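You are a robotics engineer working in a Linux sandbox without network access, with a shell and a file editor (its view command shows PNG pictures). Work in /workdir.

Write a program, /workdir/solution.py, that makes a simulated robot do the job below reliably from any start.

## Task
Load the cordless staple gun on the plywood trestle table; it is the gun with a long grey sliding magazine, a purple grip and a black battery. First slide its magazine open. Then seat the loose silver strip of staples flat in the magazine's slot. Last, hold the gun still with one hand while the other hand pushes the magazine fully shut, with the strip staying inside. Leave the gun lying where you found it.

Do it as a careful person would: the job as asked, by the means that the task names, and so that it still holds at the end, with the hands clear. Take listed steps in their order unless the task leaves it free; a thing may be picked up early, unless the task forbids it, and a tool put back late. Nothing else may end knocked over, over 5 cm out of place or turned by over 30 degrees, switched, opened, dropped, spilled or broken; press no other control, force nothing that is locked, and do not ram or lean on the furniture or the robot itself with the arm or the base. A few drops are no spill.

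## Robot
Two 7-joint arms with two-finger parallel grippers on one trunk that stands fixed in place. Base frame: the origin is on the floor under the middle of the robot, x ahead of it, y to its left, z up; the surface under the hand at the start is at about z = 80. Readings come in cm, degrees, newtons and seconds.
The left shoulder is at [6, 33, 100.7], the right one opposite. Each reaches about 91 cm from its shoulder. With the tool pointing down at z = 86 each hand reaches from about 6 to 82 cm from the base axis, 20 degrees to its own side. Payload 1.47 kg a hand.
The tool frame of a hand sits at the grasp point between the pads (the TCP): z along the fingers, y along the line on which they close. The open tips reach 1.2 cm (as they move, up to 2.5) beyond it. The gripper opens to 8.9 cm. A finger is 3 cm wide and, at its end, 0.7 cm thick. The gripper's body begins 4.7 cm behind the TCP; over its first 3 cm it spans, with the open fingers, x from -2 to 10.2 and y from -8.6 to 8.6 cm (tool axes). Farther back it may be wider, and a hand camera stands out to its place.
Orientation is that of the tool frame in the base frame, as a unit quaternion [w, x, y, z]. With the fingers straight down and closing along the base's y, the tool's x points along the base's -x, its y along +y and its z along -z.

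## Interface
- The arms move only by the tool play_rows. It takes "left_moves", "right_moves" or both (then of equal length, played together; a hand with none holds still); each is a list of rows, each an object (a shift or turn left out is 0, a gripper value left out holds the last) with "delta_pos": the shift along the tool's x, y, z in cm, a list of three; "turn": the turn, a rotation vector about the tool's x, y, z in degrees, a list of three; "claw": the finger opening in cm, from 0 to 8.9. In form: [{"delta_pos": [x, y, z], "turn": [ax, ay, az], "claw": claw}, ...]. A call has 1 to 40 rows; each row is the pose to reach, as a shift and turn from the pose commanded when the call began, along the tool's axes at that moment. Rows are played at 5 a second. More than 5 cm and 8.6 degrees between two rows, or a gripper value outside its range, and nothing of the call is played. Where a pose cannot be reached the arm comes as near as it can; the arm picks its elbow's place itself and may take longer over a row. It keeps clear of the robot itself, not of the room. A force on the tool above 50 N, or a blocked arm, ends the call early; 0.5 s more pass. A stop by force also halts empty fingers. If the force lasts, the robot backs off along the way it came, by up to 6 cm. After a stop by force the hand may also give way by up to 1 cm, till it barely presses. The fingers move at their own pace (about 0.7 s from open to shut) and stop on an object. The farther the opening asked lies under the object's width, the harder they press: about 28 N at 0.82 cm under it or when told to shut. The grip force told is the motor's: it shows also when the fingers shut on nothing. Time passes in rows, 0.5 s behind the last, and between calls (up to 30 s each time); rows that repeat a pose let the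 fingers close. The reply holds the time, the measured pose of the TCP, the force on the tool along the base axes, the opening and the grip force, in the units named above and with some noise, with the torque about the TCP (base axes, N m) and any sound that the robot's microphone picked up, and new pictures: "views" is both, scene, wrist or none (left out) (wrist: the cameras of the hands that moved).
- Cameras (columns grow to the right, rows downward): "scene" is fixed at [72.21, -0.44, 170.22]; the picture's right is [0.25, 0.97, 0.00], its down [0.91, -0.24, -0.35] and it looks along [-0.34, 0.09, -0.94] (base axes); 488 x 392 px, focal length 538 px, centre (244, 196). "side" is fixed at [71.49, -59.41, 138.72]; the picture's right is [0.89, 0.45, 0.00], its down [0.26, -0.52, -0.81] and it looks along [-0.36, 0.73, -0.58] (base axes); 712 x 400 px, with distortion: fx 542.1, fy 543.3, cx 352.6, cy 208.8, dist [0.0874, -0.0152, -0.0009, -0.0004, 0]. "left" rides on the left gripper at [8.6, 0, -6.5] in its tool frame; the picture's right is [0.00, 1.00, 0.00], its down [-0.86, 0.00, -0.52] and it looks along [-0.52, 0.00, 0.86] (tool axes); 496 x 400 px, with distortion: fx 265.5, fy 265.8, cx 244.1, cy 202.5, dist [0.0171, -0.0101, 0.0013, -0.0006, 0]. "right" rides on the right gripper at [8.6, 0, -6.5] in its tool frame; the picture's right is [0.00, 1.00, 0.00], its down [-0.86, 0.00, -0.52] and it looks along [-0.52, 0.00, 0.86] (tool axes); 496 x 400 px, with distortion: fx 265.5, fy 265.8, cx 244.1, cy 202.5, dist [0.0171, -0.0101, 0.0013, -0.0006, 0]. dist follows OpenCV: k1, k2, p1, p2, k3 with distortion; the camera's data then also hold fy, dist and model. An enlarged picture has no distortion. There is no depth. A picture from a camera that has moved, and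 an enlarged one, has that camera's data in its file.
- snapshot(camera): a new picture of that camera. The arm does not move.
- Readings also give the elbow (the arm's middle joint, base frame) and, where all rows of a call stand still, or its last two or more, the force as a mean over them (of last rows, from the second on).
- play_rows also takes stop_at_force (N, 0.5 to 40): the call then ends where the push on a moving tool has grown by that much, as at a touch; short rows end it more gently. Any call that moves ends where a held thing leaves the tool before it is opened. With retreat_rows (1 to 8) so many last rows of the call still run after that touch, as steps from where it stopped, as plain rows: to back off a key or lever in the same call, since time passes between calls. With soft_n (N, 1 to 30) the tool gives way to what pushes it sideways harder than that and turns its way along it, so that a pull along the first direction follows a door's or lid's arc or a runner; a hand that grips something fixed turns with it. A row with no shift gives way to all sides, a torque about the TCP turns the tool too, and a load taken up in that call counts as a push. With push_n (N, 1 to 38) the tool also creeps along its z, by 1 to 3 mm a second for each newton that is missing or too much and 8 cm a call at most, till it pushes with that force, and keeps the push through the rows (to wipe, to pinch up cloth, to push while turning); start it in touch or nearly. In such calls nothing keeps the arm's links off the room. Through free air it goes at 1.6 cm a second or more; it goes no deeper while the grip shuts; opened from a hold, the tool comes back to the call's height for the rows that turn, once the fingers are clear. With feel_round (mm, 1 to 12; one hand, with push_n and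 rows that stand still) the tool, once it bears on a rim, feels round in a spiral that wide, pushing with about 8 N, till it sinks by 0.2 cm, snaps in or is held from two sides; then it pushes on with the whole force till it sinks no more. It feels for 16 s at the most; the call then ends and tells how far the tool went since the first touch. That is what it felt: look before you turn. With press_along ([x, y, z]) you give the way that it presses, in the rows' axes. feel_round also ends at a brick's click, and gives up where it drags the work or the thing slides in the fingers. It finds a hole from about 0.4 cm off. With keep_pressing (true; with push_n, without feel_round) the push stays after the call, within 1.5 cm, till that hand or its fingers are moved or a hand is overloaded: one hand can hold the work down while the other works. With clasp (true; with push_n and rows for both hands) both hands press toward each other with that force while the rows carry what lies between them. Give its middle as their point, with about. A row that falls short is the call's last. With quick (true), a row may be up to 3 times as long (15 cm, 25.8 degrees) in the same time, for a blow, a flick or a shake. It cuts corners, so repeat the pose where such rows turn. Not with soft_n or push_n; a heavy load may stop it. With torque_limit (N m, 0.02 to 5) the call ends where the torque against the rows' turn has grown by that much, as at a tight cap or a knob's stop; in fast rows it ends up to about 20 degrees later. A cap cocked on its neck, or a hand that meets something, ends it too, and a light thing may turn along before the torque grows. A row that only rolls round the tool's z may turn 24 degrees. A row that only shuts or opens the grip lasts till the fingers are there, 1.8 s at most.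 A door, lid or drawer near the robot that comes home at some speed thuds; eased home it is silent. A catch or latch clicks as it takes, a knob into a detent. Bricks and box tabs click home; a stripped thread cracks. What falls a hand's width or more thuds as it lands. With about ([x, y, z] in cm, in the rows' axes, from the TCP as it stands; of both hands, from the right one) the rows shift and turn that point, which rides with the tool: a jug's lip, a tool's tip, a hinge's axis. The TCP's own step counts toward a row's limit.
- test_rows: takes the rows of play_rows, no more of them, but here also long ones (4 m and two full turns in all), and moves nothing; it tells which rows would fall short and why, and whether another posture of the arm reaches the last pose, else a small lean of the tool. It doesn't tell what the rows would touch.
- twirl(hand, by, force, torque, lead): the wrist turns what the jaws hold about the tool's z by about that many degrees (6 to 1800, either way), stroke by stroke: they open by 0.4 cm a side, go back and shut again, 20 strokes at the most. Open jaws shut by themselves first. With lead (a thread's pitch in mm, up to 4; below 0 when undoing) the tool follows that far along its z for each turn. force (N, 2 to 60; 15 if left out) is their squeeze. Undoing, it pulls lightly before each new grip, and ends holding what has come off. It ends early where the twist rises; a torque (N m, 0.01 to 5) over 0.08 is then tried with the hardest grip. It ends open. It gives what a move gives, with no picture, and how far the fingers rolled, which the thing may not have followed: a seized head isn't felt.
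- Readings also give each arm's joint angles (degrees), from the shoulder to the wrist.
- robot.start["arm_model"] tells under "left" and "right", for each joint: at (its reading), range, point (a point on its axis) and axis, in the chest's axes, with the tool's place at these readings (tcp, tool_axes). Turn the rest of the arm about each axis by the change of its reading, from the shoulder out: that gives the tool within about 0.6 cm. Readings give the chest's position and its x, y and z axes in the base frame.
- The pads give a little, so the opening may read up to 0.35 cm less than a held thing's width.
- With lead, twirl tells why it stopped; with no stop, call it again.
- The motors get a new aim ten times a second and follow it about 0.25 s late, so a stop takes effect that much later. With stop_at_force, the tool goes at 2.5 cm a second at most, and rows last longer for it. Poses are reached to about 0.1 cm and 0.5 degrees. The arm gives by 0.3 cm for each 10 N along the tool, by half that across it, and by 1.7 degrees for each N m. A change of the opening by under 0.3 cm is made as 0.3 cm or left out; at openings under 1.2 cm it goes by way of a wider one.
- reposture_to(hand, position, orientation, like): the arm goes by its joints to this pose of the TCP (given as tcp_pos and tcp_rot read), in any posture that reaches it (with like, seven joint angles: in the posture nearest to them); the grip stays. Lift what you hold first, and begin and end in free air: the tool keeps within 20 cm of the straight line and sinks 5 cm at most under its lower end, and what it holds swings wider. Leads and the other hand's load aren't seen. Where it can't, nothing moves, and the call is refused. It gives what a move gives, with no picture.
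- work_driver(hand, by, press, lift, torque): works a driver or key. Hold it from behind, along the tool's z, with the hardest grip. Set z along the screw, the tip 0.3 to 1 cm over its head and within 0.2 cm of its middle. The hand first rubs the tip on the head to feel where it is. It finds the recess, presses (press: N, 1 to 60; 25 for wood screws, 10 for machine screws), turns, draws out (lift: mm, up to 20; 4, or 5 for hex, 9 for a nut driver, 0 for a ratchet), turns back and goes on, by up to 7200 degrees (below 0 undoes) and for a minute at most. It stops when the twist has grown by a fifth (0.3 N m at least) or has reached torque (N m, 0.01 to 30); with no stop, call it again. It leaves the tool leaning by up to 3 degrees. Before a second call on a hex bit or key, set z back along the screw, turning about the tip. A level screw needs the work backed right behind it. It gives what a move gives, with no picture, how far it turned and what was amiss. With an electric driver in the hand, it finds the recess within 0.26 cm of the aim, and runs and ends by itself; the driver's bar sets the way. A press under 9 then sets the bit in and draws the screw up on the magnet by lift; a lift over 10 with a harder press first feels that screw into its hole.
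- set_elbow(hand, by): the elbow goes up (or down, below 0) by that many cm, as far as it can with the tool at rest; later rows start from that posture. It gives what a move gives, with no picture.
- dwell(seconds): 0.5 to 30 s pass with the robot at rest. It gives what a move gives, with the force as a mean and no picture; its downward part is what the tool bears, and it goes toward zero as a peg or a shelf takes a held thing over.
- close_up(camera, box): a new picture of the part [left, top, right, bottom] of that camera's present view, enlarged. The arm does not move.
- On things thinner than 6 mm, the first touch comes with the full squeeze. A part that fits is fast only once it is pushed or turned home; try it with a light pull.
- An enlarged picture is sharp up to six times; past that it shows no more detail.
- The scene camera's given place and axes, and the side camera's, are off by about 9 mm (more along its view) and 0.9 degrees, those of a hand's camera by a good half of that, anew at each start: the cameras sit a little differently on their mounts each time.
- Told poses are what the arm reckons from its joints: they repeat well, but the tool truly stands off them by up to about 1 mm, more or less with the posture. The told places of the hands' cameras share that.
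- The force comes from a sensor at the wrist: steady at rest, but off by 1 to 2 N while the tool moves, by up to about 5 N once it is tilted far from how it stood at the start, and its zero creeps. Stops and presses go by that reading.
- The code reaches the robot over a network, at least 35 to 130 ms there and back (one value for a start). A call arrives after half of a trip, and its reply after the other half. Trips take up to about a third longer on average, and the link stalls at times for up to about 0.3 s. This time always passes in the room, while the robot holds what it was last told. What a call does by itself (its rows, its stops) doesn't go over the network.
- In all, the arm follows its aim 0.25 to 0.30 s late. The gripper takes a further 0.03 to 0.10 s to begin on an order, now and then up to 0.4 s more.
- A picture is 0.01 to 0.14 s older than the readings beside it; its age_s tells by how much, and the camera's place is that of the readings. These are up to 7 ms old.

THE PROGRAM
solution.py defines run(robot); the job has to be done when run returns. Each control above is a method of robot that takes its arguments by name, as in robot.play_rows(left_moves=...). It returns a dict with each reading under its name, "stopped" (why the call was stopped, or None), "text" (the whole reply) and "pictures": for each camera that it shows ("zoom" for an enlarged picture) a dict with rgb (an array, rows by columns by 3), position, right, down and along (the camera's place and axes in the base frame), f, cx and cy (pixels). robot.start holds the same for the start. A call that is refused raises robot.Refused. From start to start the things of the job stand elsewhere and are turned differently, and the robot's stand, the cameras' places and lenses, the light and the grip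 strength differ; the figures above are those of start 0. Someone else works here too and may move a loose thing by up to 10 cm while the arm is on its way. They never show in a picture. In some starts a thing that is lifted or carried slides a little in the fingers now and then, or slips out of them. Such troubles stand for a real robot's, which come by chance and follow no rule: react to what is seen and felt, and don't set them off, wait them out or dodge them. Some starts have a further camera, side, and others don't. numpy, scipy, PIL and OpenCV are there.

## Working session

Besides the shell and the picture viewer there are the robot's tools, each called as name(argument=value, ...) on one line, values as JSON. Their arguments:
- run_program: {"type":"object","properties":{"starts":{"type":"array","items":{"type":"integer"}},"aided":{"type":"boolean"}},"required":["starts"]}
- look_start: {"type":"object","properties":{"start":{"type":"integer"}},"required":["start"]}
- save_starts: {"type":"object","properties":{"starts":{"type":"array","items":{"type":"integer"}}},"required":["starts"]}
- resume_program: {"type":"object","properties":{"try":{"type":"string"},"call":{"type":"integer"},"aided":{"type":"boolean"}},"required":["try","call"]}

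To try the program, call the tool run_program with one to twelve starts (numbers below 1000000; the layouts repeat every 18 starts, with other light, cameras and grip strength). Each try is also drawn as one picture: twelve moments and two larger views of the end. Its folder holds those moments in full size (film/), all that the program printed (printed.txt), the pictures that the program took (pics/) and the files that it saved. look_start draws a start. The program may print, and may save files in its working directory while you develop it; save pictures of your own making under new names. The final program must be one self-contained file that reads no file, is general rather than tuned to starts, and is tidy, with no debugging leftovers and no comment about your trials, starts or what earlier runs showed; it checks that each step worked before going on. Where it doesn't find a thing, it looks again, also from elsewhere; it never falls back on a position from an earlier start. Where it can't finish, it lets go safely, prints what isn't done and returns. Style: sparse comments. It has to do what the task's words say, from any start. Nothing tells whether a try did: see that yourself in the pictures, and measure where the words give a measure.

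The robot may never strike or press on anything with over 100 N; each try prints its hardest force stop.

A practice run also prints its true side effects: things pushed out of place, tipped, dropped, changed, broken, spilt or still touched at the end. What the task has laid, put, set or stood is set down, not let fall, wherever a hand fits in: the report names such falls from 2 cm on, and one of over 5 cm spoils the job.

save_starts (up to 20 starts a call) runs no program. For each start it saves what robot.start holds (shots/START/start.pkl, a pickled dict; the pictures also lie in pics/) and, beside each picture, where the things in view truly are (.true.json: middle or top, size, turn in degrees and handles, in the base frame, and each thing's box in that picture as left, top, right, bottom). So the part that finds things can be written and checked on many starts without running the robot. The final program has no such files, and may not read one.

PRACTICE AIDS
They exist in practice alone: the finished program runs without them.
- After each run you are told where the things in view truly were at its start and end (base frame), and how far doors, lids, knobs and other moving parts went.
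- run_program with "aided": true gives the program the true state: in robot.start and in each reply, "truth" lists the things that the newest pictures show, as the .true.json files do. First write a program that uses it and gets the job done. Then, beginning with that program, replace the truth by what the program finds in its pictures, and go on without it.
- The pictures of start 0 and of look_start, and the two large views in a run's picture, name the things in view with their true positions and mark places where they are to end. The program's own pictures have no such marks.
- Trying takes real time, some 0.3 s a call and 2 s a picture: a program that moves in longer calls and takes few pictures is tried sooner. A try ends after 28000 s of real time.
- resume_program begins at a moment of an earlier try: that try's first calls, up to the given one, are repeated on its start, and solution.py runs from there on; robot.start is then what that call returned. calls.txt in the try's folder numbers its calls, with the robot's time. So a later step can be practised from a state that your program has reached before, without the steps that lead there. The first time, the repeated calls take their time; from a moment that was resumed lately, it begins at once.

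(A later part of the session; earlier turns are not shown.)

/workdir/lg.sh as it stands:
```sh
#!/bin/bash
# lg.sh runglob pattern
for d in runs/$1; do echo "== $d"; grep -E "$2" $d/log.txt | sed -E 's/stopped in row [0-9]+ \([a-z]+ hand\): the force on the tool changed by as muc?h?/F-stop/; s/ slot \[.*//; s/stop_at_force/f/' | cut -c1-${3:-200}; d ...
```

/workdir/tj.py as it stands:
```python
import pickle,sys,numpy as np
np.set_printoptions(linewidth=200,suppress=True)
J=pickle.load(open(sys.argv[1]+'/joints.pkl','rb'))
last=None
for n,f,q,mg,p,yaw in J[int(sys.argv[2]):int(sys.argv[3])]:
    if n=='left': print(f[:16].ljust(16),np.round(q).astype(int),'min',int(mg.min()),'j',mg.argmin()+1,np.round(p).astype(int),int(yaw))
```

```bash
cd /workdir && ./lg.sh 032_start23 'out of reach|look_into|##|unwind|did not' 220 | head -60; cat build.sh; wc -l src/*.py
```

```text
== runs/032_start23
t10.5 left {} [52.89, -9.96, 103.54] F [0.1, 0.4, 0.3] gap 8.88 None ['left hand out of reach, approached as far as the arm can: row 3 (row 3: the arm is stretched; short by 2.1 cm and 3.0 degrees)'] 
t86.9 left {} [63.71, -8.98, 90.43] F [0.0, -0.5, -0.2] gap 0.0 None ['left hand out of reach, approached as far as the arm can: row 12 (row 12: the arm is stretched; short by 0.2 cm and 3.0 degrees)'] 
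## Setback: the left hand did not get to [64.  -9.2 90.4]
t89.5 left {} [61.0, -9.11, 93.59] F [-0.8, 0.1, -0.5] gap 8.88 None ['left hand out of reach, approached as far as the arm can: row 1 (row 1: joint 4 at its end (1 is at the shoulder); short by 0.5 cm and 0.0 degrees)']
t90.5 left {} [60.93, -9.12, 93.64] F [-0.1, 0.0, -0.4] gap 4.99 None ['left hand out of reach, approached as far as the arm can: row 1 (row 1: joint 4 at its end (1 is at the shoulder); short by 3.2 cm and 4.0 degrees)'
t90.5 look_into_slot (0.48, -0.57, 1.00) T strip ([62.9, -9.1, 80.4], 91.0, 0)
t91.9 left {} [61.0, -8.97, 93.56] F [-0.1, 0.0, -0.2] gap 0.0 None ['left hand out of reach, approached as far as the arm can: row 1 (row 1: joint 4 at its end (1 is at the shoulder); short by 0.6 cm and 3.0 degrees)'] 
## Setback: the left hand did not get to [57.7 -1.2 90.3]
t92.7 left {} [60.88, -8.95, 93.67] F [0.0, 0.1, -0.3] gap 8.71 None ['left hand out of reach, approached as far as the arm can: row 1 (row 1: joint 4 at its end (1 is at the shoulder); short by 3.6 cm and 3.0 degrees)']
t94.2 left {} [60.85, -8.97, 93.71] F [-0.1, 0.0, -0.2] gap 4.99 None ['left hand out of reach, approached as far as the arm can: row 1 (row 1: joint 4 at its end (1 is at the shoulder); short by 3.1 cm and 5.0 degrees)'
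t94.2 look_into_slot (0.53, -0.60, 1.00) T strip ([62.9, -9.1, 80.4], 91.0, 0)
t95.7 left {} [60.9, -8.74, 93.63] F [-0.1, 0.1, -0.2] gap 0.0 None ['left hand out of reach, approached as far as the arm can: row 1 (row 1: joint 4 at its end (1 is at the shoulder); short by 0.6 cm and 3.0 degrees)'] 
## Setback: the left hand did not get to [57.7 -1.2 90.3]
t97.1 left {} [60.72, -8.87, 93.79] F [0.1, 0.1, -0.1] gap 8.88 None ['left hand out of reach, approached as far as the arm can: row 1 (row 1: joint 4 at its end (1 is at the shoulder); short by 3.6 cm and 4.0 degrees)']
t98.6 left {} [60.72, -8.87, 93.79] F [0.1, 0.1, -0.1] gap 4.99 None ['left hand out of reach, approached as far as the arm can: row 1 (row 1: joint 4 at its end (1 is at the shoulder); short by 3.1 cm and 5.0 degrees)']
t98.6 look_into_slot (0.52, -0.59, 1.00) T strip ([62.9, -9.1, 80.4], 91.0, 0)
t100.0 left {} [60.76, -8.61, 93.65] F [0.0, 0.0, -0.2] gap 0.0 None ['left hand out of reach, approached as far as the arm can: row 1 (row 1: joint 4 at its end (1 is at the shoulder); short by 0.6 cm and 3.0 degrees)']
## Setback: the left hand did not get to [57.7 -1.2 90.3]
t101.4 left {} [60.61, -8.72, 93.86] F [-0.2, 0.0, -0.1] gap 8.88 None ['left hand out of reach, approached as far as the arm can: row 1 (row 1: joint 4 at its end (1 is at the shoulder); short by 3.6 cm and 5.0 degrees)
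t102.3 left {} [60.61, -8.72, 93.86] F [-0.2, 0.0, -0.1] gap 4.99 None ['left hand out of reach, approached as far as the arm can: row 1 (row 1: joint 4 at its end (1 is at the shoulder); short by 3.0 cm and 6.0 degrees)
t102.3 look_into_slot (0.32, -0.60, 1.00) T strip ([62.9, -9.1, 80.4], 91.0, 0)
t103.8 left {} [60.66, -8.47, 93.72] F [-0.2, 0.1, -0.3] gap 0.0 None ['left hand out of reach, approached as far as the arm can: row 1 (row 1: joint 4 at its end (1 is at the shoulder); short by 0.6 cm and 3.0 degrees)'
## Setback: the left hand did not get to [57.7 -1.3 90.3]
t104.6 left {} [60.48, -8.57, 93.89] F [-0.2, -0.1, -0.2] gap 8.64 None ['left hand out of reach, approached as far as the arm can: row 1 (row 1: joint 4 at its end (1 is at the shoulder); short by 3.5 cm and 5.0 degrees
t106.1 left {} [60.46, -8.58, 93.88] F [-0.1, 0.1, -0.2] gap 4.96 None ['left hand out of reach, approached as far as the arm can: row 1 (row 1: joint 4 at its end (1 is at the shoulder); short by 3.0 cm and 6.0 degrees)
t106.1 look_into_slot (0.34, -0.59, 1.00) T strip ([62.9, -9.1, 80.4], 91.0, 0)
t107.6 left {} [60.48, -8.38, 93.76] F [0.0, 0.0, -0.2] gap 0.0 None ['left hand out of reach, approached as far as the arm can: row 1 (row 1: joint 4 at its end (1 is at the shoulder); short by 0.6 cm and 3.0 degrees)']
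## Setback: the left hand did not get to [57.7 -1.2 90.3]
t109.0 left {} [60.28, -8.44, 93.93] F [-0.1, -0.1, -0.3] gap 8.88 None ['left hand out of reach, approached as far as the arm can: row 1 (row 1: joint 4 at its end (1 is at the shoulder); short by 3.4 cm and 6.0 degrees
t109.9 left {} [60.3, -8.27, 94.06] F [-0.1, 0.0, -0.2] gap 8.88 None ['left hand out of reach, approached as far as the arm can: row 1 (row 1: joint 4 at its end (1 is at the shoulder); short by 3.7 cm and 1.0 degrees)'
t113.2 left {} [60.09, -8.18, 94.58] F [-0.2, -0.1, -0.3] gap 8.88 None ['left hand out of reach, approached as far as the arm can: row 2 (row 2: joint 4 at its end (1 is at the shoulder); short by 0.8 cm and 7.0 degrees
t116.3 left {} [59.43, -13.0, 99.04] F [0.1, -0.1, -0.3] gap 8.88 None ['left hand out of reach, approached as far as the arm can: row 12 (row 12: the arm is stretched; short by 0.6 cm and 6.0 degrees)'] 
t126.5 look_into_slot (0.03, 0.25, 1.00) T strip ([62.9, -9.1, 80.4], 91.0, 0)
t132.4 unwind [ 93  23 -58 113  12  42  32] [ 37  13   3 113 -18  42  53]
## LAID (2, 37.5, 0) -> [ 2.  39.8  0.6] -180.0 0
## Setback: test lay
t185.1 look_into_slot (0.02, 0.23, 1.00) T strip ([59.4, 27.6, 80.4], -180.0, 0)
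## Setback: the fingers met something beside the strip
t222.1 look_into_slot (0.03, 0.27, 1.00) T strip ([59.5, 25.2, 80.4], -180.0, 0)
## LAID (-5.2, 12.9, 90) -> [-8.3 12.9  0.6] 91.0 0
## Setback: test lay
t277.2 look_into_slot (0.03, 0.26, 1.00) T strip ([49.4, 0.6, 80.4], 91.0, 0)
## Setback: the strip does not sit well in the fingers
t311.3 look_into_slot (0.02, 0.03, 1.00) T strip ([63.0, -1.2, 80.4], 91.0, 0)
## LAID (-12.9, 35, 0) -> [-12.9  36.8   0.6] -179.0 0
## Setback: test lay
t363.5 look_into_slot (0.03, 0.24, 1.00) T strip ([44.6, 24.4, 80.4], -179.0, 0)
## Setback: the fingers met something beside the strip
t397.5 look_into_slot (0.03, 0.18, 1.00) T strip ([44.5, 22.9, 80.4], -179.0, 0)
t437.7 look_into_slot (1.11, -0.50, 1.00) T strip ([57.7, -1.2, 83.1], 90.0, 0)
t486.2 look_into_slot (1.31, 0.53, -1.00) T strip ([57.8, -12.5, 83.1], 90.0, 0)
## The gun is loaded and shut.
#!/bin/bash
cd /workdir; cat src/[a-z]_*.py > final.py
if [ "$1" = final ]; then cp final.py solution.py; else cat final.py dev.py $1 > solution.py; fi
python -c "import ast;ast.parse(open('solution.py').read())"; wc -l final.py
  201 src/a_geom.py
  124 src/b_gun.py
  143 src/c_strip.py
  105 src/d_hand.py
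  474 src/e_job.py
 1047 total
```

```bash
cd /workdir && cat src/d_hand.py src/e_job.py
```

```text
class Setback(Exception):
    """A step did not go as it should."""


def tool_axes(yaw, tilt=0.0):
    """Fingers down. The hand's camera looks along the heading yaw; a positive tilt lifts its side."""
    return rot("ZY", [yaw, tilt]) @ DOWN


class Hand:
    def __init__(self, robot, name, readings):
        self.robot, self.name, self.readings = robot, name, readings
        self.side = 1 if name == "left" else -1
        self.mount = np.zeros(6)
        self.read_angles(0.0)

    @property
    def pose(self):
        turn = Rotation.from_quat(np.roll(self.readings[self.name + "_tcp_rot"], -1))
        return Pose(np.array(self.readings[self.name + "_tcp_pos"], float), turn.as_matrix())

    @property
    def gap(self):
        return self.readings[self.name + "_finger_gap"]

    @property
    def tip_height(self):
        return self.pose.out(grid([-FINGER_WIDTH / 2, FINGER_WIDTH / 2], [0], [tip_reach(self.gap)]))[:, 2].min()

    def read_angles(self, near):
        yaw, self.tilt, _ = Rotation.from_matrix(self.pose.R @ DOWN).as_euler("ZYX", degrees=True)
        self.yaw = near + wrap(yaw - near)

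    def handy(self, yaw, period=360.0, about=120.0):
        """The like yaw that suits this wrist's range best."""
        return self.side * about + wrap(yaw - self.side * about, period)

    def play(self, rows, **options):
        self.readings.update(self.robot.play_rows(**{self.name + "_moves": rows}, **options))
        return bool(self.readings["stopped"])

    def follow(self, path, claw=None, step=4.0, touch=None):
        """Go through waypoints (x, y, z, yaw, tilt). True on arrival, False when stopped or out of reach."""
        corners = np.array([[*self.pose.p, self.yaw, self.tilt], *path], float)
        points = []
        for a, b in zip(corners, corners[1:]):
            count = int(max(np.linalg.norm((b - a)[:3]) / step, np.linalg.norm((b - a)[3:]) / 7)) + 1
            points += [a + (b - a) * (k + 1) / count for k in range(count)]
        points.append(points[-1])
        while points:
            here, rows = self.pose, []
            while points and len(rows) < 40 and abs(points[0][3] - self.yaw) < 130:
                point = points.pop(0)
                turn = Rotation.from_matrix(here.R.T @ tool_axes(*point[3:])).as_rotvec(degrees=True)
                rows.append({"delta_pos": here.into(point[:3]).tolist(), "turn": turn.tolist()})
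                if claw is not None:
                    rows[-1]["claw"] = float(claw)
            stopped = self.play(rows, **({} if touch is None else {"stop_at_force": touch}))
            self.read_angles((self.yaw + point[3]) / 2)
            if stopped or np.linalg.norm(self.pose.p - point[:3]) > 0.9 or abs(self.yaw - point[3]) > 4:
                return False
        return True

    def move(self, point, yaw=None, tilt=0.0, **options):
        """Go straight to the point; without a yaw the hand keeps its angles."""
        return self.follow([[*point, *((self.yaw, self.tilt) if yaw is None else (yaw, tilt))]], **options)

    def reach(self, point, yaw=None, tilt=0.0, **options):
        if not self.move(point, yaw, tilt, **options):
            raise Setback(f"the {self.name} hand did not get to {np.round(point, 1)}")

    def rise(self, height):
        if self.pose.p[2] < height - 0.5:
            self.move(np.r_[self.pose.p[:2], height])

    def unwind(self, height):
        """Turning the tool swings the elbow aside until the shoulder runs out of range. Put it back on top."""
        if abs(self.readings[self.name + "_joint angles"][2]) < 40:
            return
        here = self.pose.p
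        x, y, _ = here - self.readings["arm_model"][self.name]["point"][0]
        bearing = -self.side * np.degrees(np.arctan2(y, x))
        roll = np.clip(bearing + self.side * self.yaw - 180, -170, 170)
        self.rise(height)
        with suppress(self.robot.Refused):
            self.readings.update(self.robot.reposture_to(
                hand=self.name, position=[*here[:2], max(here[2], height)],
                orientation=self.readings[self.name + "_tcp_rot"], like=[bearing, 10, 0, 100, 0, 65, roll]))
        self.move(here)

    def set_claw(self, opening):
        self.play([{"claw": float(opening)}] * 3)
        return self.gap

    def look(self):
        picture = self.robot.snapshot(camera=self.name)["pictures"][self.name]
        return View(picture, self.mount, self.pose, self.gap)

    def look_at(self, point, yaw, tilt, distance, claw=None):
        """A picture with the point in the part that the fingers leave free."""
        axes = tool_axes(yaw, tilt)
        self.move(point - axes @ (distance * FREE_SIGHT + HAND_CAMERA), yaw, tilt, claw=claw)
        return self.look()


HOLD_POINT, HOUSING_WIDTH = np.array([-4.2, -9.5, 3.4]), 5.6
TAB_POINT = np.array([0.0, 6.2, 7.3])
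BESIDE_SLOT = np.array([5.2, TRAVEL, 0.0])
FREE_HEIGHT, TRAVEL_HEIGHT, CLUTTER_HEIGHT, CARRY_HEIGHT = 17.0, 12.0, 4.7, 2.4
PARKED = 50.0
ATTEMPTS = 14

# The fingers do not fit into the slot. They take the strip at a tilt, so that one end of it
# stands out below them and can be set on the slot's floor before they open.
PICK_TILT = 12.0
Grasp = namedtuple("Grasp", "yaw offset claw room")


def yaw_of(pose):
    return np.degrees(np.arctan2(pose.R[1, 0], pose.R[0, 0]))


def surface_points(boxes, spacing=0.5):
    return np.concatenate([grid(*[np.linspace(a, b, int((b - a) / spacing) + 2) for a, b in zip(box.low, box.high)])
                           for box in boxes])


class Job:
    def __init__(self, robot):
        self.robot, self.readings = robot, dict(robot.start)
        self.hands = [Hand(robot, name, self.readings) for name in ("left", "right")]
        self.worker, self.holder = self.hands
        self.gun, self.table = None, TABLE_GUESS
        self.strip_was, self.bad_grasps, self.clutter = None, [], np.empty((0, 2))
        self.carrying = self.covered = self.flat = False

    def gun_yaw(self, turn=0.0, period=180.0, about=180.0, hand=None):
        return (hand or self.worker).handy(self.gun.yaw + turn, period, about)

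    def park(self, hand):
        hand.rise(self.table + TRAVEL_HEIGHT + 1)
        hand.move([35, PARKED * hand.side, self.table + 25], 180 * hand.side)

    def fixed_views(self):
        for camera in self.robot.start["pictures"].keys() & {"scene", "side"}:
            yield View(self.robot.snapshot(camera=camera)["pictures"][camera])

    # The gun

    def gun_searches(self):
        if self.gun is None:
            yield [View(picture) for picture in self.robot.start["pictures"].values()]
        for hand in self.hands:
            self.park(hand)
        yield list(self.fixed_views())
        for hand in self.hands[::-1]:
            for x, y in ((45, 8), (45, 35), (65, 20)):
                yield [hand.look_at(np.array([x, y * hand.side, self.table]), 180 * hand.side, 20, 42)]
            self.park(hand)

    def find_gun(self):
        """Find the gun, then fix its pose and the working hand's camera mount from four sides."""
        for views in self.gun_searches():
            score, gun = max((spot_gun(view, self.table) for view in views), key=lambda found: found[0])
            if score > 0.6 and self.measure_gun(gun):
                return
        raise Setback("the staple gun was not found")

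    def measure_gun(self, gun):
        self.worker, self.holder = self.hands if abs(wrap(gun.yaw)) < 90 else self.hands[::-1]
        hand = self.worker
        self.park(self.holder)
        hand.rise(self.table + TRAVEL_HEIGHT)
        views = [hand.look_at(gun.pose.out([x, y, 3]), yaw * hand.side, tilt, 29, claw=8.9) for x, y, yaw, tilt in
                 ((-7, 10, 10, 0), (-7, -6, 10, 20), (-14, 1, 95, 20), (-5, -7, 180, 30), (-6, 12, 180, 0))]
        score, gun = spot_gun(views[-2], self.table)
        gun = spot_tab(views[-1], gun) if score > 0.6 else None
        if gun is None:
            return False
        gun, mount, match = fit_gun(views, gun, hand.mount, calibrate=True)
        if match > 0.6:
            self.gun, self.table, hand.mount = gun, gun.z, mount
        return match > 0.6

    def refit_gun(self, view, least=0.45):
        rough = spot_tab(view, self.gun)
        if rough is not None:
            gun, _, match = fit_gun([view], rough, self.worker.mount)
            if match > least:
                self.gun = gun
                return True
        return False

    def check_gun(self):
        """Look where the gun lies now and how far its magazine is out."""
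        self.worker.rise(self.table + TRAVEL_HEIGHT)
        self.worker.unwind(self.table + FREE_HEIGHT)
        if self.gun is None or not self.refit_gun(
                self.worker.look_at(self.gun.pose.out([-6, 3, 3]), self.gun_yaw(), 10, 26, claw=8.9)):
            self.find_gun()

    def gun_still_there(self, view):
        """Whether the parts of the gun that are in the picture still cover the wood."""
        tops = self.gun.pose.out(np.concatenate(
            [grid(np.linspace(box.low[0] + 0.6, box.high[0] - 0.6, 3), np.linspace(box.low[1] + 0.5, box.high[1] - 0.5, 3),
                  [box.high[2] - 0.2]) for name, box in self.gun.parts.items() if name not in ("nose", "tray")]))
        tops = tops[view.shows(tops)]
        return len(tops) < 8 or share(view, "is_wood", tops) < 0.35

    def hold_gun(self):
        """The holder takes the gun by its housing while the worker watches from over the tab."""
        holder, worker = self.holder, self.worker
        worker.reach(self.over_tab(5.0), self.gun_yaw(), claw=3.5)
        point, yaw = self.gun.pose.out(HOLD_POINT), self.gun_yaw(hand=holder)
        holder.reach(point + UP * 9, yaw, claw=8.2)
        holder.reach(point + UP * 4.5)
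        if not self.gun_still_there(worker.look()):
            raise Setback("the gun is no longer where it was")
        holder.reach(point, step=0.5, touch=8)
        if abs(holder.set_claw(HOUSING_WIDTH - 1.6) - HOUSING_WIDTH) > 0.5:
            raise Setback("the hand did not get hold of the gun")
        if not self.refit_gun(worker.look(), least=0.3):
            raise Setback("the tab is not where it was")

    def over_tab(self, by=0.0, slide=None):
        return self.gun.pose.out(TAB_POINT + SLIDE * (self.gun.slide if slide is None else slide) + UP * by)

    def take_tab(self):
        self.hold_gun()
        self.worker.reach(self.over_tab(1.5), self.gun_yaw())
        self.worker.reach(self.over_tab(), step=0.4, touch=5)
        self.worker.set_claw(1.5)

    def tab_slide(self):
        return self.gun.pose.into(self.worker.pose.p)[1] - TAB_POINT[1]

    def let_go(self):
        """Set down what is carried, open both hands and take them clear."""
        worker, holder, clear = self.worker, self.holder, self.table + TRAVEL_HEIGHT
        if self.carrying:
            worker.move(worker.pose.p + UP * (self.table - worker.tip_height), step=0.3, touch=2.5)
            self.carrying = False
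        if worker.pose.p[2] < clear - 2 and 0.5 < worker.gap < 2.4:
            worker.set_claw(2.6)
        worker.rise(clear)
        if holder.pose.p[2] < clear:
            holder.set_claw(8.2)
        if abs(holder.pose.p[1]) < PARKED - 2 or holder.pose.p[2] < clear:
            self.park(holder)

    def open_magazine(self):
        if self.gun.slide > TRAVEL - 0.7:
            return
        self.take_tab()
        self.worker.move(self.over_tab(slide=TRAVEL - 0.7), step=0.5, touch=40)
        self.worker.move(self.over_tab(slide=TRAVEL + 1.0), step=0.2, touch=6)
        self.let_go()
        self.check_gun()
        if self.gun.slide < TRAVEL - 0.7:
            raise Setback(f"the magazine came out only {self.gun.slide:.1f} cm")

    def shut_magazine(self):
        self.take_tab()
        if self.gun.slide > 1.5:
            self.worker.move(self.over_tab(slide=1.0), step=0.5, touch=25)
        for force in (15, 27, 40):
            self.worker.move(self.over_tab(slide=-1.6), step=0.15, touch=force)
            if "click" in self.readings["text"] or self.tab_slide() < -1.0:
                break
        self.let_go()
        self.check_gun()
        if self.gun.slide > 0.2:
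            raise Setback(f"the magazine is still {self.gun.slide:.1f} cm open")

    # The strip

    def strip_searches(self):
        hand, gun = self.worker, self.gun
        looks = [(gun.pose.out([x, y, 0]), turn, tilt, 37) for x, y, turn, tilt in
                 ((-3, 25, 0, 20), (-5, 22, 90, 20), (-12, 30, 0, 30), (8, 28, 0, 15), (-5, 0, 0, 25), (6, 8, 0, 0),
                  (-14, 12, 90, 20), (-5, 40, 0, 20), (-5, 24, 45, 5), (-5, 10, -45, 25))]
        if self.strip_was is not None:
            looks = [(np.r_[self.strip_was[:2], gun.z], turn, 20, 28) for turn in (90, 0)] + looks
        for point, turn, tilt, distance in looks:
            hand.rise(self.table + TRAVEL_HEIGHT)
            hand.unwind(self.table + FREE_HEIGHT)
            view = hand.look_at(point, self.gun_yaw(turn, about=150), tilt, distance, claw=8.9)
            self.clutter = spot_clutter(view, gun, point, 24)
            yield spot_strips(view, gun, point, 24)

    def find_strip(self):
        """Look for the strip, from one place after another, and end with the hand over its grasp."""
        for least in (0.68, 0.52):
            not_strips = []
            for sightings in self.strip_searches():
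                for pose, score in sightings[:2]:
                    if score > least - 0.06 and all(np.linalg.norm(pose.p - p) > 2 for p in not_strips):
                        found = self.hover_over(pose, least - 0.08)
                        if found is not None:
                            return found
                        not_strips.append(pose.p)
            if self.gun.slide > TRAVEL / 2:
                break
        self.covered = True
        raise Setback("the strip was not found")

    def hover_over(self, strip, least):
        """The strip as seen from over its grasp, with that grasp; None if it is not there."""
        hand = self.worker
        for _ in range(4):
            grasp = self.choose_grasp(strip)
            hand.rise(self.table + TRAVEL_HEIGHT - 1)
            hand.move(self.grasp_point(strip, grasp) + UP * 8.5, grasp.yaw, PICK_TILT, claw=grasp.claw)
            hand.unwind(self.table + FREE_HEIGHT)
            sightings = spot_strips(hand.look(), self.gun, strip.p, 15)
            if not sightings or sightings[0].score < least:
                return None
            moved, strip = np.linalg.norm(sightings[0].pose.p - strip.p), sightings[0].pose
            if moved < 1.5:
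                return strip, self.choose_grasp(strip, grasp.yaw)
        return None

    def grasp_point(self, strip, grasp):
        """Where the TCP is when the tilted fingertips are down at the table."""
        tips = np.r_[strip.p[:2], self.table + FINGER_WIDTH / 2 * np.sin(np.radians(PICK_TILT))]
        return tips + heading(grasp.yaw) * grasp.offset - tool_axes(grasp.yaw, PICK_TILT)[:, 2] * TIP

    def choose_grasp(self, strip, near=None):
        """As close to the strip's middle as leaves the fingers clear of the gun."""
        hand, options = self.worker, []
        first = hand.handy(yaw_of(strip), 180, 90)
        yaws = (first, first + 180 * hand.side) if near is None else (near + wrap(first - near, 180),)
        for claw in (3.0, 2.0):
            fingers = surface_points(finger_boxes(claw))
            for yaw, offset in grid(yaws, [0.2, 1.2, 2.4, 3.4, -1.2, -2.4, -3.4]):
                point = self.grasp_point(strip, Grasp(yaw, offset, claw, None))
                room = self.gun.clearance(Pose(point, tool_axes(yaw, PICK_TILT)).out(fingers)).min()
                cost = (3 * abs(offset) + (3 - claw) + abs(abs(yaw) - 110) / 90 + 10 * (abs(yaw) > 235)
                        + 40 * max(0.0, 0.5 - room)
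                        + 12 * sum(np.linalg.norm(point - bad) < 0.8 for bad in self.bad_grasps))
                options.append((cost, Grasp(yaw, offset, claw, room)))
        return min(options)[1]

    def confirm_strip(self, strip):
        found, score = fit_lying_strip(self.worker.look(), strip, self.gun)
        if score < 0.45:
            raise Setback("the strip is no longer where it was")
        return found

    def pick_strip(self):
        """Pinch the strip with the fingertips at the table. Returns its pose in the tool's frame."""
        hand, bare = self.worker, self.table + 0.55
        strip, grasp = self.find_strip()
        self.strip_was = strip.p
        if grasp.room < 0.15:
            self.covered |= not self.drag_clear(strip)
            raise Setback("there is no room for the fingers beside the strip")
        point = self.grasp_point(strip, grasp)
        hand.reach(point + UP * 6.5, grasp.yaw, PICK_TILT, claw=grasp.claw)
        if hand.move(point + UP * 2, step=0.5, touch=4):
            strip = self.confirm_strip(strip)
            grasp = grasp._replace(yaw=grasp.yaw + wrap(yaw_of(strip) - grasp.yaw, 180))
            point = self.grasp_point(strip, grasp)
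            if (hand.move(point + UP * 1.2, grasp.yaw, PICK_TILT, step=0.5, touch=4)
                    and not hand.move(point - UP * 0.6, step=0.2, touch=3) and hand.tip_height < bare):
                self.table = hand.tip_height
        if hand.tip_height > bare:
            self.bad_grasps.append(point)
            self.drag_clear(strip)
            raise Setback("the fingers met something beside the strip")
        hand.move(self.grasp_point(strip, grasp) + UP * 0.05)
        strip = self.confirm_strip(strip)
        gap = hand.set_claw(0)
        if not 0.6 < gap < 1.35:
            raise Setback("the fingers missed the strip")
        if gap < (WIDTH + HEIGHT) / 2:
            self.tip_over_on_table()
            raise Setback("the strip lay on its side")
        self.carrying = True
        return Pose(hand.pose.into(np.r_[strip.p[:2], self.table + HEIGHT / 2]) * [1, 0, 1], tool_axes(0, PICK_TILT).T)

    def drag_clear(self, strip):
        """Press the shut fingertips on the strip and draw it sideways, away from what hems it in."""
        hand, gun, across = self.worker, self.gun, strip.R[:, 1]
        flanks, open_table = strip.out(grid([-1.5, 0, 1.5], [-2.2, 0, 2.2], [1])), gun.pose.out([0, 25, 0])

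        def merit(shift):
            points = flanks + across * shift
            to_clutter = np.linalg.norm(points[:, None, :2] - self.clutter, axis=-1).min(initial=9) - 1.3
            return (min(gun.clearance(points).min(), to_clutter, 1.0) - 0.05 * abs(shift)
                    - 0.02 * np.linalg.norm(points.mean(0) - open_table))

        shift = max((-2.5, -2, -1.5, -1, 1, 1.5, 2, 2.5), key=merit)
        yaw, fingers = hand.handy(yaw_of(strip) + 90, 180, 110), surface_points(finger_boxes(0))
        for along in (0, -1.2, 1.2, -2.4, 2.4, -3.6, 3.6):
            top = strip.out([along, 1.1 * np.sign(shift), HEIGHT / 2 + TIP])
            if gun.clearance(Pose(top, tool_axes(yaw)).out(fingers)).min() > 0.2:
                break
        else:
            return False
        hand.rise(self.table + TRAVEL_HEIGHT - 1)
        hand.reach(top + UP * 7, yaw, claw=0)
        hand.move(top + UP * 1, step=0.5, touch=3)
        if hand.move(top - UP * 0.4, step=0.15, touch=3) or hand.pose.p[2] > top[2] + 0.6:
            return False
        hand.follow([[*hand.pose.p - UP * 0.15 + across * by, yaw, 0] for by in (0, shift)], step=0.2, touch=15)
        return True

    def stroke(self, start, front, length, claw):
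        """Press the inner edge of the front finger on the top of a strip that stands on its side, and draw it."""
        hand = self.worker
        point = start - front * claw / 2 + UP * (TIP + WIDTH - 0.22)
        yaw = hand.yaw + wrap(np.degrees(np.arctan2(-front[0], front[1])) - hand.yaw, 180)
        hand.move(np.r_[hand.pose.p[:2], point[2] + 1.2])
        hand.reach(point + UP * 1.2, yaw, claw=claw)
        hand.move(point, step=0.25, touch=15)
        hand.move(point + front * length, step=0.2, touch=15)

    def tip_over_on_table(self):
        hand = self.worker
        hand.set_claw(1.6)
        start = np.r_[hand.pose.out([0, 0, TIP])[:2], self.table]
        front = max((heading(hand.yaw + 90), heading(hand.yaw - 90)), key=lambda way: self.gun.clearance(start + way))
        self.stroke(start, front, 1.3, 1.6)

    def carry(self, path, **options):
        arrived = self.worker.follow(path, claw=0, **options)
        self.strip_was = self.worker.pose.p
        if self.worker.gap < 0.6:
            self.carrying = False
            raise Setback("the strip slipped out of the fingers")
        return arrived

    def route(self, held, goal):
        """A low way for the held strip to the goal (x, y, yaw): round the tab, or over whatever is in the way."""
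        hand, gun = self.worker, self.gun
        strip = held.out(grid(np.linspace(-LENGTH / 2, LENGTH / 2, 13), [-WIDTH / 2, WIDTH / 2], [-HEIGHT / 2]))
        load, lifts = np.r_[strip, surface_points(finger_boxes(WIDTH), 1.0)], np.arange(0, 4.6, 0.5)
        base = self.table + CARRY_HEIGHT - (load @ tool_axes(0, PICK_TILT)[2]).min()

        def lift_at(x, y, yaw):
            tool = Pose(np.array([x, y, base]), tool_axes(yaw, PICK_TILT))
            blocked = gun.clearance(tool.out(load) + lifts[:, None, None] * UP).min(1) < 0.8
            cluttered = np.any(np.linalg.norm(tool.out(strip)[:, None, :2] - self.clutter, axis=-1) < 2)
            return max(lifts[blocked].max(initial=-0.5) + 0.5, cluttered * (CLUTTER_HEIGHT - CARRY_HEIGHT))

        start, routes = np.r_[hand.pose.p[:2], hand.yaw], []
        lane_y = gun.parts["tab"].high[1] + LENGTH / 2 + 1.8
        lane_x = np.linspace(gun.pose.into(hand.pose.p)[0], BESIDE_SLOT[0], 6)
        lane = gun.pose.out(grid(lane_x, [lane_y], [0]))[:, :2]
        for first in (start[:2], *lane[:4]):
            for last in (goal[:2], lane[-1]):
                corners = np.array([start, [*first, start[2]], [*last, goal[2]], goal])
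                states = np.concatenate([np.linspace(a, b, int(np.max(np.abs(b - a) / [2, 2, 6.5])) + 2)[1:]
                                         for a, b in zip(corners, corners[1:])])
                needed = maximum_filter1d([lift_at(*state) for state in states], 3, mode="nearest")
                path = np.c_[states[:, :2], base + needed, states[:, 2], np.full(len(states), PICK_TILT)]
                routes.append((np.sum(1 + 2 * needed), [[*start[:2], path[0, 2], start[2], PICK_TILT], *path]))
        return min(routes, key=lambda found: found[0])[1]

    def fetch_strip(self):
        """Bring the strip beside the place of the open slot. Returns its pose in the tool's frame."""
        held, yaw = self.pick_strip(), self.gun_yaw(90, about=100)
        goal = self.gun.pose.out(BESIDE_SLOT) - tool_axes(yaw, PICK_TILT) @ held.p
        if not self.carry(self.route(held, np.r_[goal[:2], yaw]), step=3.0):
            raise Setback("the hand did not get beside the slot")
        return held

    def uncover_strip(self):
        """Run the magazine part of the way in, off the strip, and lay the strip out of its way."""
        if self.gun.slide > TRAVEL / 2:
            self.take_tab()
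            self.worker.move(self.over_tab(slide=2.0), step=0.5, touch=25)
            self.let_go()
            self.check_gun()
        self.fetch_strip()
        self.let_go()
        self.covered = False

    def check_hold(self, held):
        """Where the strip sits in the fingers now; it may have slid."""
        hand = self.worker
        view = hand.look()
        if not self.gun_still_there(view):
            raise Setback("the gun is no longer where it was")
        expected = Pose(hand.pose.out(held.p), hand.pose.R @ held.R)
        found, score = fit_strip(view, expected, (0.8, 0.15, 0.7, 12, 1.2), length=2.6)
        level_at = hand.tilt + np.degrees(np.arcsin(found.R[2, 0]))
        held = Pose(hand.pose.into(found.p) * [1, 0, 1], tool_axes(0, level_at).T)
        if score < 0.6 or abs(level_at - PICK_TILT) > 7 or abs(held.p[0]) > 2:
            raise Setback("the strip does not sit well in the fingers")
        return held

    def seat_strip(self, held):
        """Take the strip over the slot, set its low end on the slot's floor and let it lie down."""
        hand, gun = self.worker, self.gun
        yaw, depth = hand.yaw, SLOT_RIM - SLOT_FLOOR
        toe, tips = held.out([-LENGTH / 2, 0, -HEIGHT / 2]), grid([-FINGER_WIDTH / 2, FINGER_WIDTH / 2], [0], [TIP])
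        tilt = min(np.arange(-20, 10, 0.5), key=lambda t: abs(((tips - toe) @ tool_axes(0, t)[2]).min() - depth - 0.2))
        floor = np.r_[gun.pose.out([0, gun.slide, 0])[:2], self.table + SLOT_FLOOR] - heading(yaw) * (LENGTH / 2 - 0.35)

        def toe_at(above, tilt):
            return np.r_[floor + UP * above - tool_axes(yaw, tilt) @ toe, yaw, tilt]

        over = toe_at(depth + 0.7, PICK_TILT)
        if not self.carry([[*hand.pose.p[:2], *over[2:]], over, toe_at(0.7, tilt)], step=1.5):
            raise Setback("the hand did not get over the slot")
        self.carry([toe_at(-0.5, tilt)], step=0.15, touch=2.5)
        hand.set_claw(2.2)
        self.carrying = False

    def look_into_slot(self):
        self.worker.rise(self.table + TRAVEL_HEIGHT - 1)
        slot = self.gun.pose.out([0, self.gun.slide, SLOT_FLOOR])
        return slot_edge(self.worker.look_at(slot, self.gun_yaw(), 17, 17, claw=5), self.gun)

    def strip_in_slot(self):
        return self.look_into_slot().step > 0.13

    def feel_slot(self):
        """The height over the slot's floor at which the shut fingertips meet something."""
        hand, floor = self.worker, self.gun.pose.out([0, self.gun.slide, 0])
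        floor[2] = self.table + SLOT_FLOOR + TIP
        hand.reach(floor + UP * 5, self.gun_yaw(90, about=100), claw=0)
        hand.move(floor + UP * 2.2, step=0.5, touch=2.5)
        hand.move(floor + UP * 0.3, step=0.1, touch=2)
        height = hand.pose.p[2] - floor[2]
        hand.rise(self.table + TRAVEL_HEIGHT - 1)
        return height

    def tip_over_in_slot(self):
        """Draw a strip that stands on its side against the nearer wall, then tip it away from that wall."""
        gun, edge = self.gun, self.look_into_slot()
        across = edge.across + edge.bright_side * HEIGHT / 2
        front = gun.pose.R[:, 0] * -np.copysign(1, across)
        floor = np.r_[gun.pose.out([0, gun.slide, 0])[:2], self.table + SLOT_FLOOR]
        self.worker.reach(floor + UP * (TIP + 5), self.gun_yaw(90, about=100), claw=3.6)
        if abs(across) < 0.6:
            self.stroke(floor - front * (abs(across) + HEIGHT / 2), front, abs(across) - 0.75, 3.6)
        self.stroke(floor - front * 0.8, front, 1.0, 3.6)

    def advance(self):
        """Take the job as far as it goes from whatever state it is in."""
        self.check_gun()
        if self.strip_was is None or not self.strip_in_slot():
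            self.flat = False
            if self.covered:
                self.uncover_strip()
            self.open_magazine()
            self.seat_strip(self.check_hold(self.fetch_strip()))
            self.check_gun()
            if not self.strip_in_slot():
                raise Setback("the strip is not in the slot")
        if not self.flat:
            self.open_magazine()
            self.flat = self.feel_slot() < (WIDTH + HEIGHT) / 2 - 0.05
            if not self.flat:
                self.tip_over_in_slot()
                raise Setback("the strip did not lie flat in the slot")
        self.shut_magazine()
        if not self.strip_in_slot():
            raise Setback("the strip did not stay in the slot")


def run(robot):
    job, trouble = Job(robot), None
    for _ in range(ATTEMPTS):
        try:
            job.advance()
            trouble = None
            break
        except (Setback, robot.Refused) as error:
            trouble = error
            print("Setback:", error)
            job.let_go()
    job.worker.rise(job.table + 22)
    print("The gun is loaded and shut." if trouble is None else f"The gun is not loaded and shut: {trouble}.")
```

```bash
cd /workdir && python tj.py runs/032_start23 84 135 | cut -c1-200 | head -50; grep -n "t9[0-2]\.[0-9] left" runs/032_start23/printed.txt | cut -c1-600 | head -5
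```

```text
look_into_slot   [ 38  14   2 114 -18  41  53] min 67 j 4 [51 -1 91] 180
strip_searches   [ 38  13   3 113 -17  43  52] min 68 j 4 [51 -1 92] 180
strip_searches   [   4   11  -13  101   23   72 -106] min 68 j 7 [58 33 99] 180
hover_over       [ 18   7 -12 121   1  40   6] min 59 j 4 [59 28 91] 90
pick_strip       [ 18   9 -12 123   1  36   6] min 58 j 4 [59 28 89] 180
pick_strip       [ 22  14 -16 125   5  30   3] min 56 j 4 [59 28 85] 180
pick_strip       [ 22  15 -16 125   5  29   3] min 55 j 4 [59 28 84] 180
pick_strip       [ 22  15 -16 125   5  29   3] min 56 j 4 [59 28 84] 180
drag_clear       [ 23   8 -17 122   2  39   5] min 59 j 4 [59 28 91] 180
drag_clear       [ 13  17  -6 107   2  56 -84] min 73 j 4 [59 27 90] 180
drag_clear       [ 12  21  -5 111   2  48 -84] min 70 j 4 [59 27 84] 90
drag_clear       [ 12  22  -5 111   2  47 -84] min 70 j 4 [59 27 83] 90
drag_clear       [ 13  23  -4 110   2  47 -82] min 71 j 4 [60 24 83] 90
let_go           [ 13  16  -4 104   2  59 -81] min 76 j 4 [60 24 92] 90
check_gun        [46 18  3 89 -9 67 52] min 91 j 4 [ 48  -9 101] 90
look_into_slot   [ 42  14  -2 113 -16  41  52] min 67 j 4 [51 -1 91] 180
strip_searches   [ 41  13  -1 113 -16  42  52] min 68 j 4 [51 -1 92] 180
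strip_searches   [   7   15  -20   97   26   75 -110] min 64 j 7 [59 35 99] 180
hover_over       [ 27   8 -19 120   2  40   7] min 60 j 4 [59 25 91] 90
pick_strip       [ 27  10 -19 122   2  36   8] min 58 j 4 [59 25 89] 179
pick_strip       [ 26  15 -18 124   4  30   7] min 56 j 4 [59 25 85] 180
pick_strip       [ 26  16 -17 125   5  28   5] min 56 j 4 [59 25 84] 180
pick_strip       [ 25  17 -16 125   6  27   5] min 56 j 4 [59 25 83] 180
pick_strip       [ 25  17 -16 125   6  27   5] min 56 j 4 [59 25 83] 180
pick_strip       [ 26  17 -17 125   5  27   6] min 56 j 4 [59 25 83] 180
fetch_strip      [ 21  40   9  82   7  54 -66] min 78 j 2 [63 -1 85] 180
_lay             [ 23  21   9 111  10  43 -65] min 70 j 4 [53  1 86] 90
let_go           [ 23  24   9 112  10  39 -66] min 69 j 4 [53  1 83] 90
let_go           [ 23  24   9 112  10  39 -66] min 69 j 4 [53  1 83] 90
let_go           [ 22  16   9 107   9  51 -64] min 74 j 4 [53  1 92] 90
_lay             [37 24 -4 96  2 60 34] min 84 j 4 [54  1 90] 90
_lay             [ 37  29  -3 101   2  50  34] min 80 j 4 [54  1 83] 180
_lay             [ 38  24  -3 108   2  48  36] min 73 j 4 [51  1 83] 180
_lay             [ 38  18  -3 103   1  60  36] min 78 j 4 [50  1 92] 180
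check_gun        [48 18  0 90 -8 66 52] min 91 j 4 [ 48  -9 101] 180
look_into_slot   [ 44  14  -4 113 -16  41  51] min 67 j 4 [51 -1 91] 180
strip_searches   [ 44  13  -4 112 -15  43  51] min 68 j 4 [51 -1 92] 180
strip_searches   [ 23   4  -2 112  22  58 -80] min 68 j 4 [52  9 99] 180
hover_over       [ 28   8   2 118  14  48 -68] min 63 j 4 [49  5 91] 90
pick_strip       [ 28  10   2 119  14  45 -68] min 61 j 4 [49  5 89] 90
pick_strip       [ 28  15   2 122  15  39 -70] min 59 j 4 [49  5 85] 91
pick_strip       [ 30  16   0 122  17  38 -73] min 59 j 4 [49  5 84] 91
pick_strip       [ 30  17   0 122  18  36 -73] min 59 j 4 [49  5 83] 90
pick_strip       [ 30  17   0 122  18  36 -73] min 58 j 4 [49  5 83] 90
pick_strip       [ 30  17   0 122  18  36 -73] min 58 j 4 [49  5 83] 90
fetch_strip      [ 26  37  -1  86  14  53 -72] min 81 j 2 [63  3 85] 90
let_go           [ 27  39  -2  87  16  50 -74] min 79 j 2 [63  3 83] 91
let_go           [ 27  39  -2  87  16  51 -74] min 79 j 2 [63  3 83] 90
let_go           [ 26  32  -2  82  14  61 -71] min 84 j 4 [63  3 92] 90
check_gun        [ 62  18 -16  90  -3  66  48] min 91 j 4 [ 48  -9 101] 90
```

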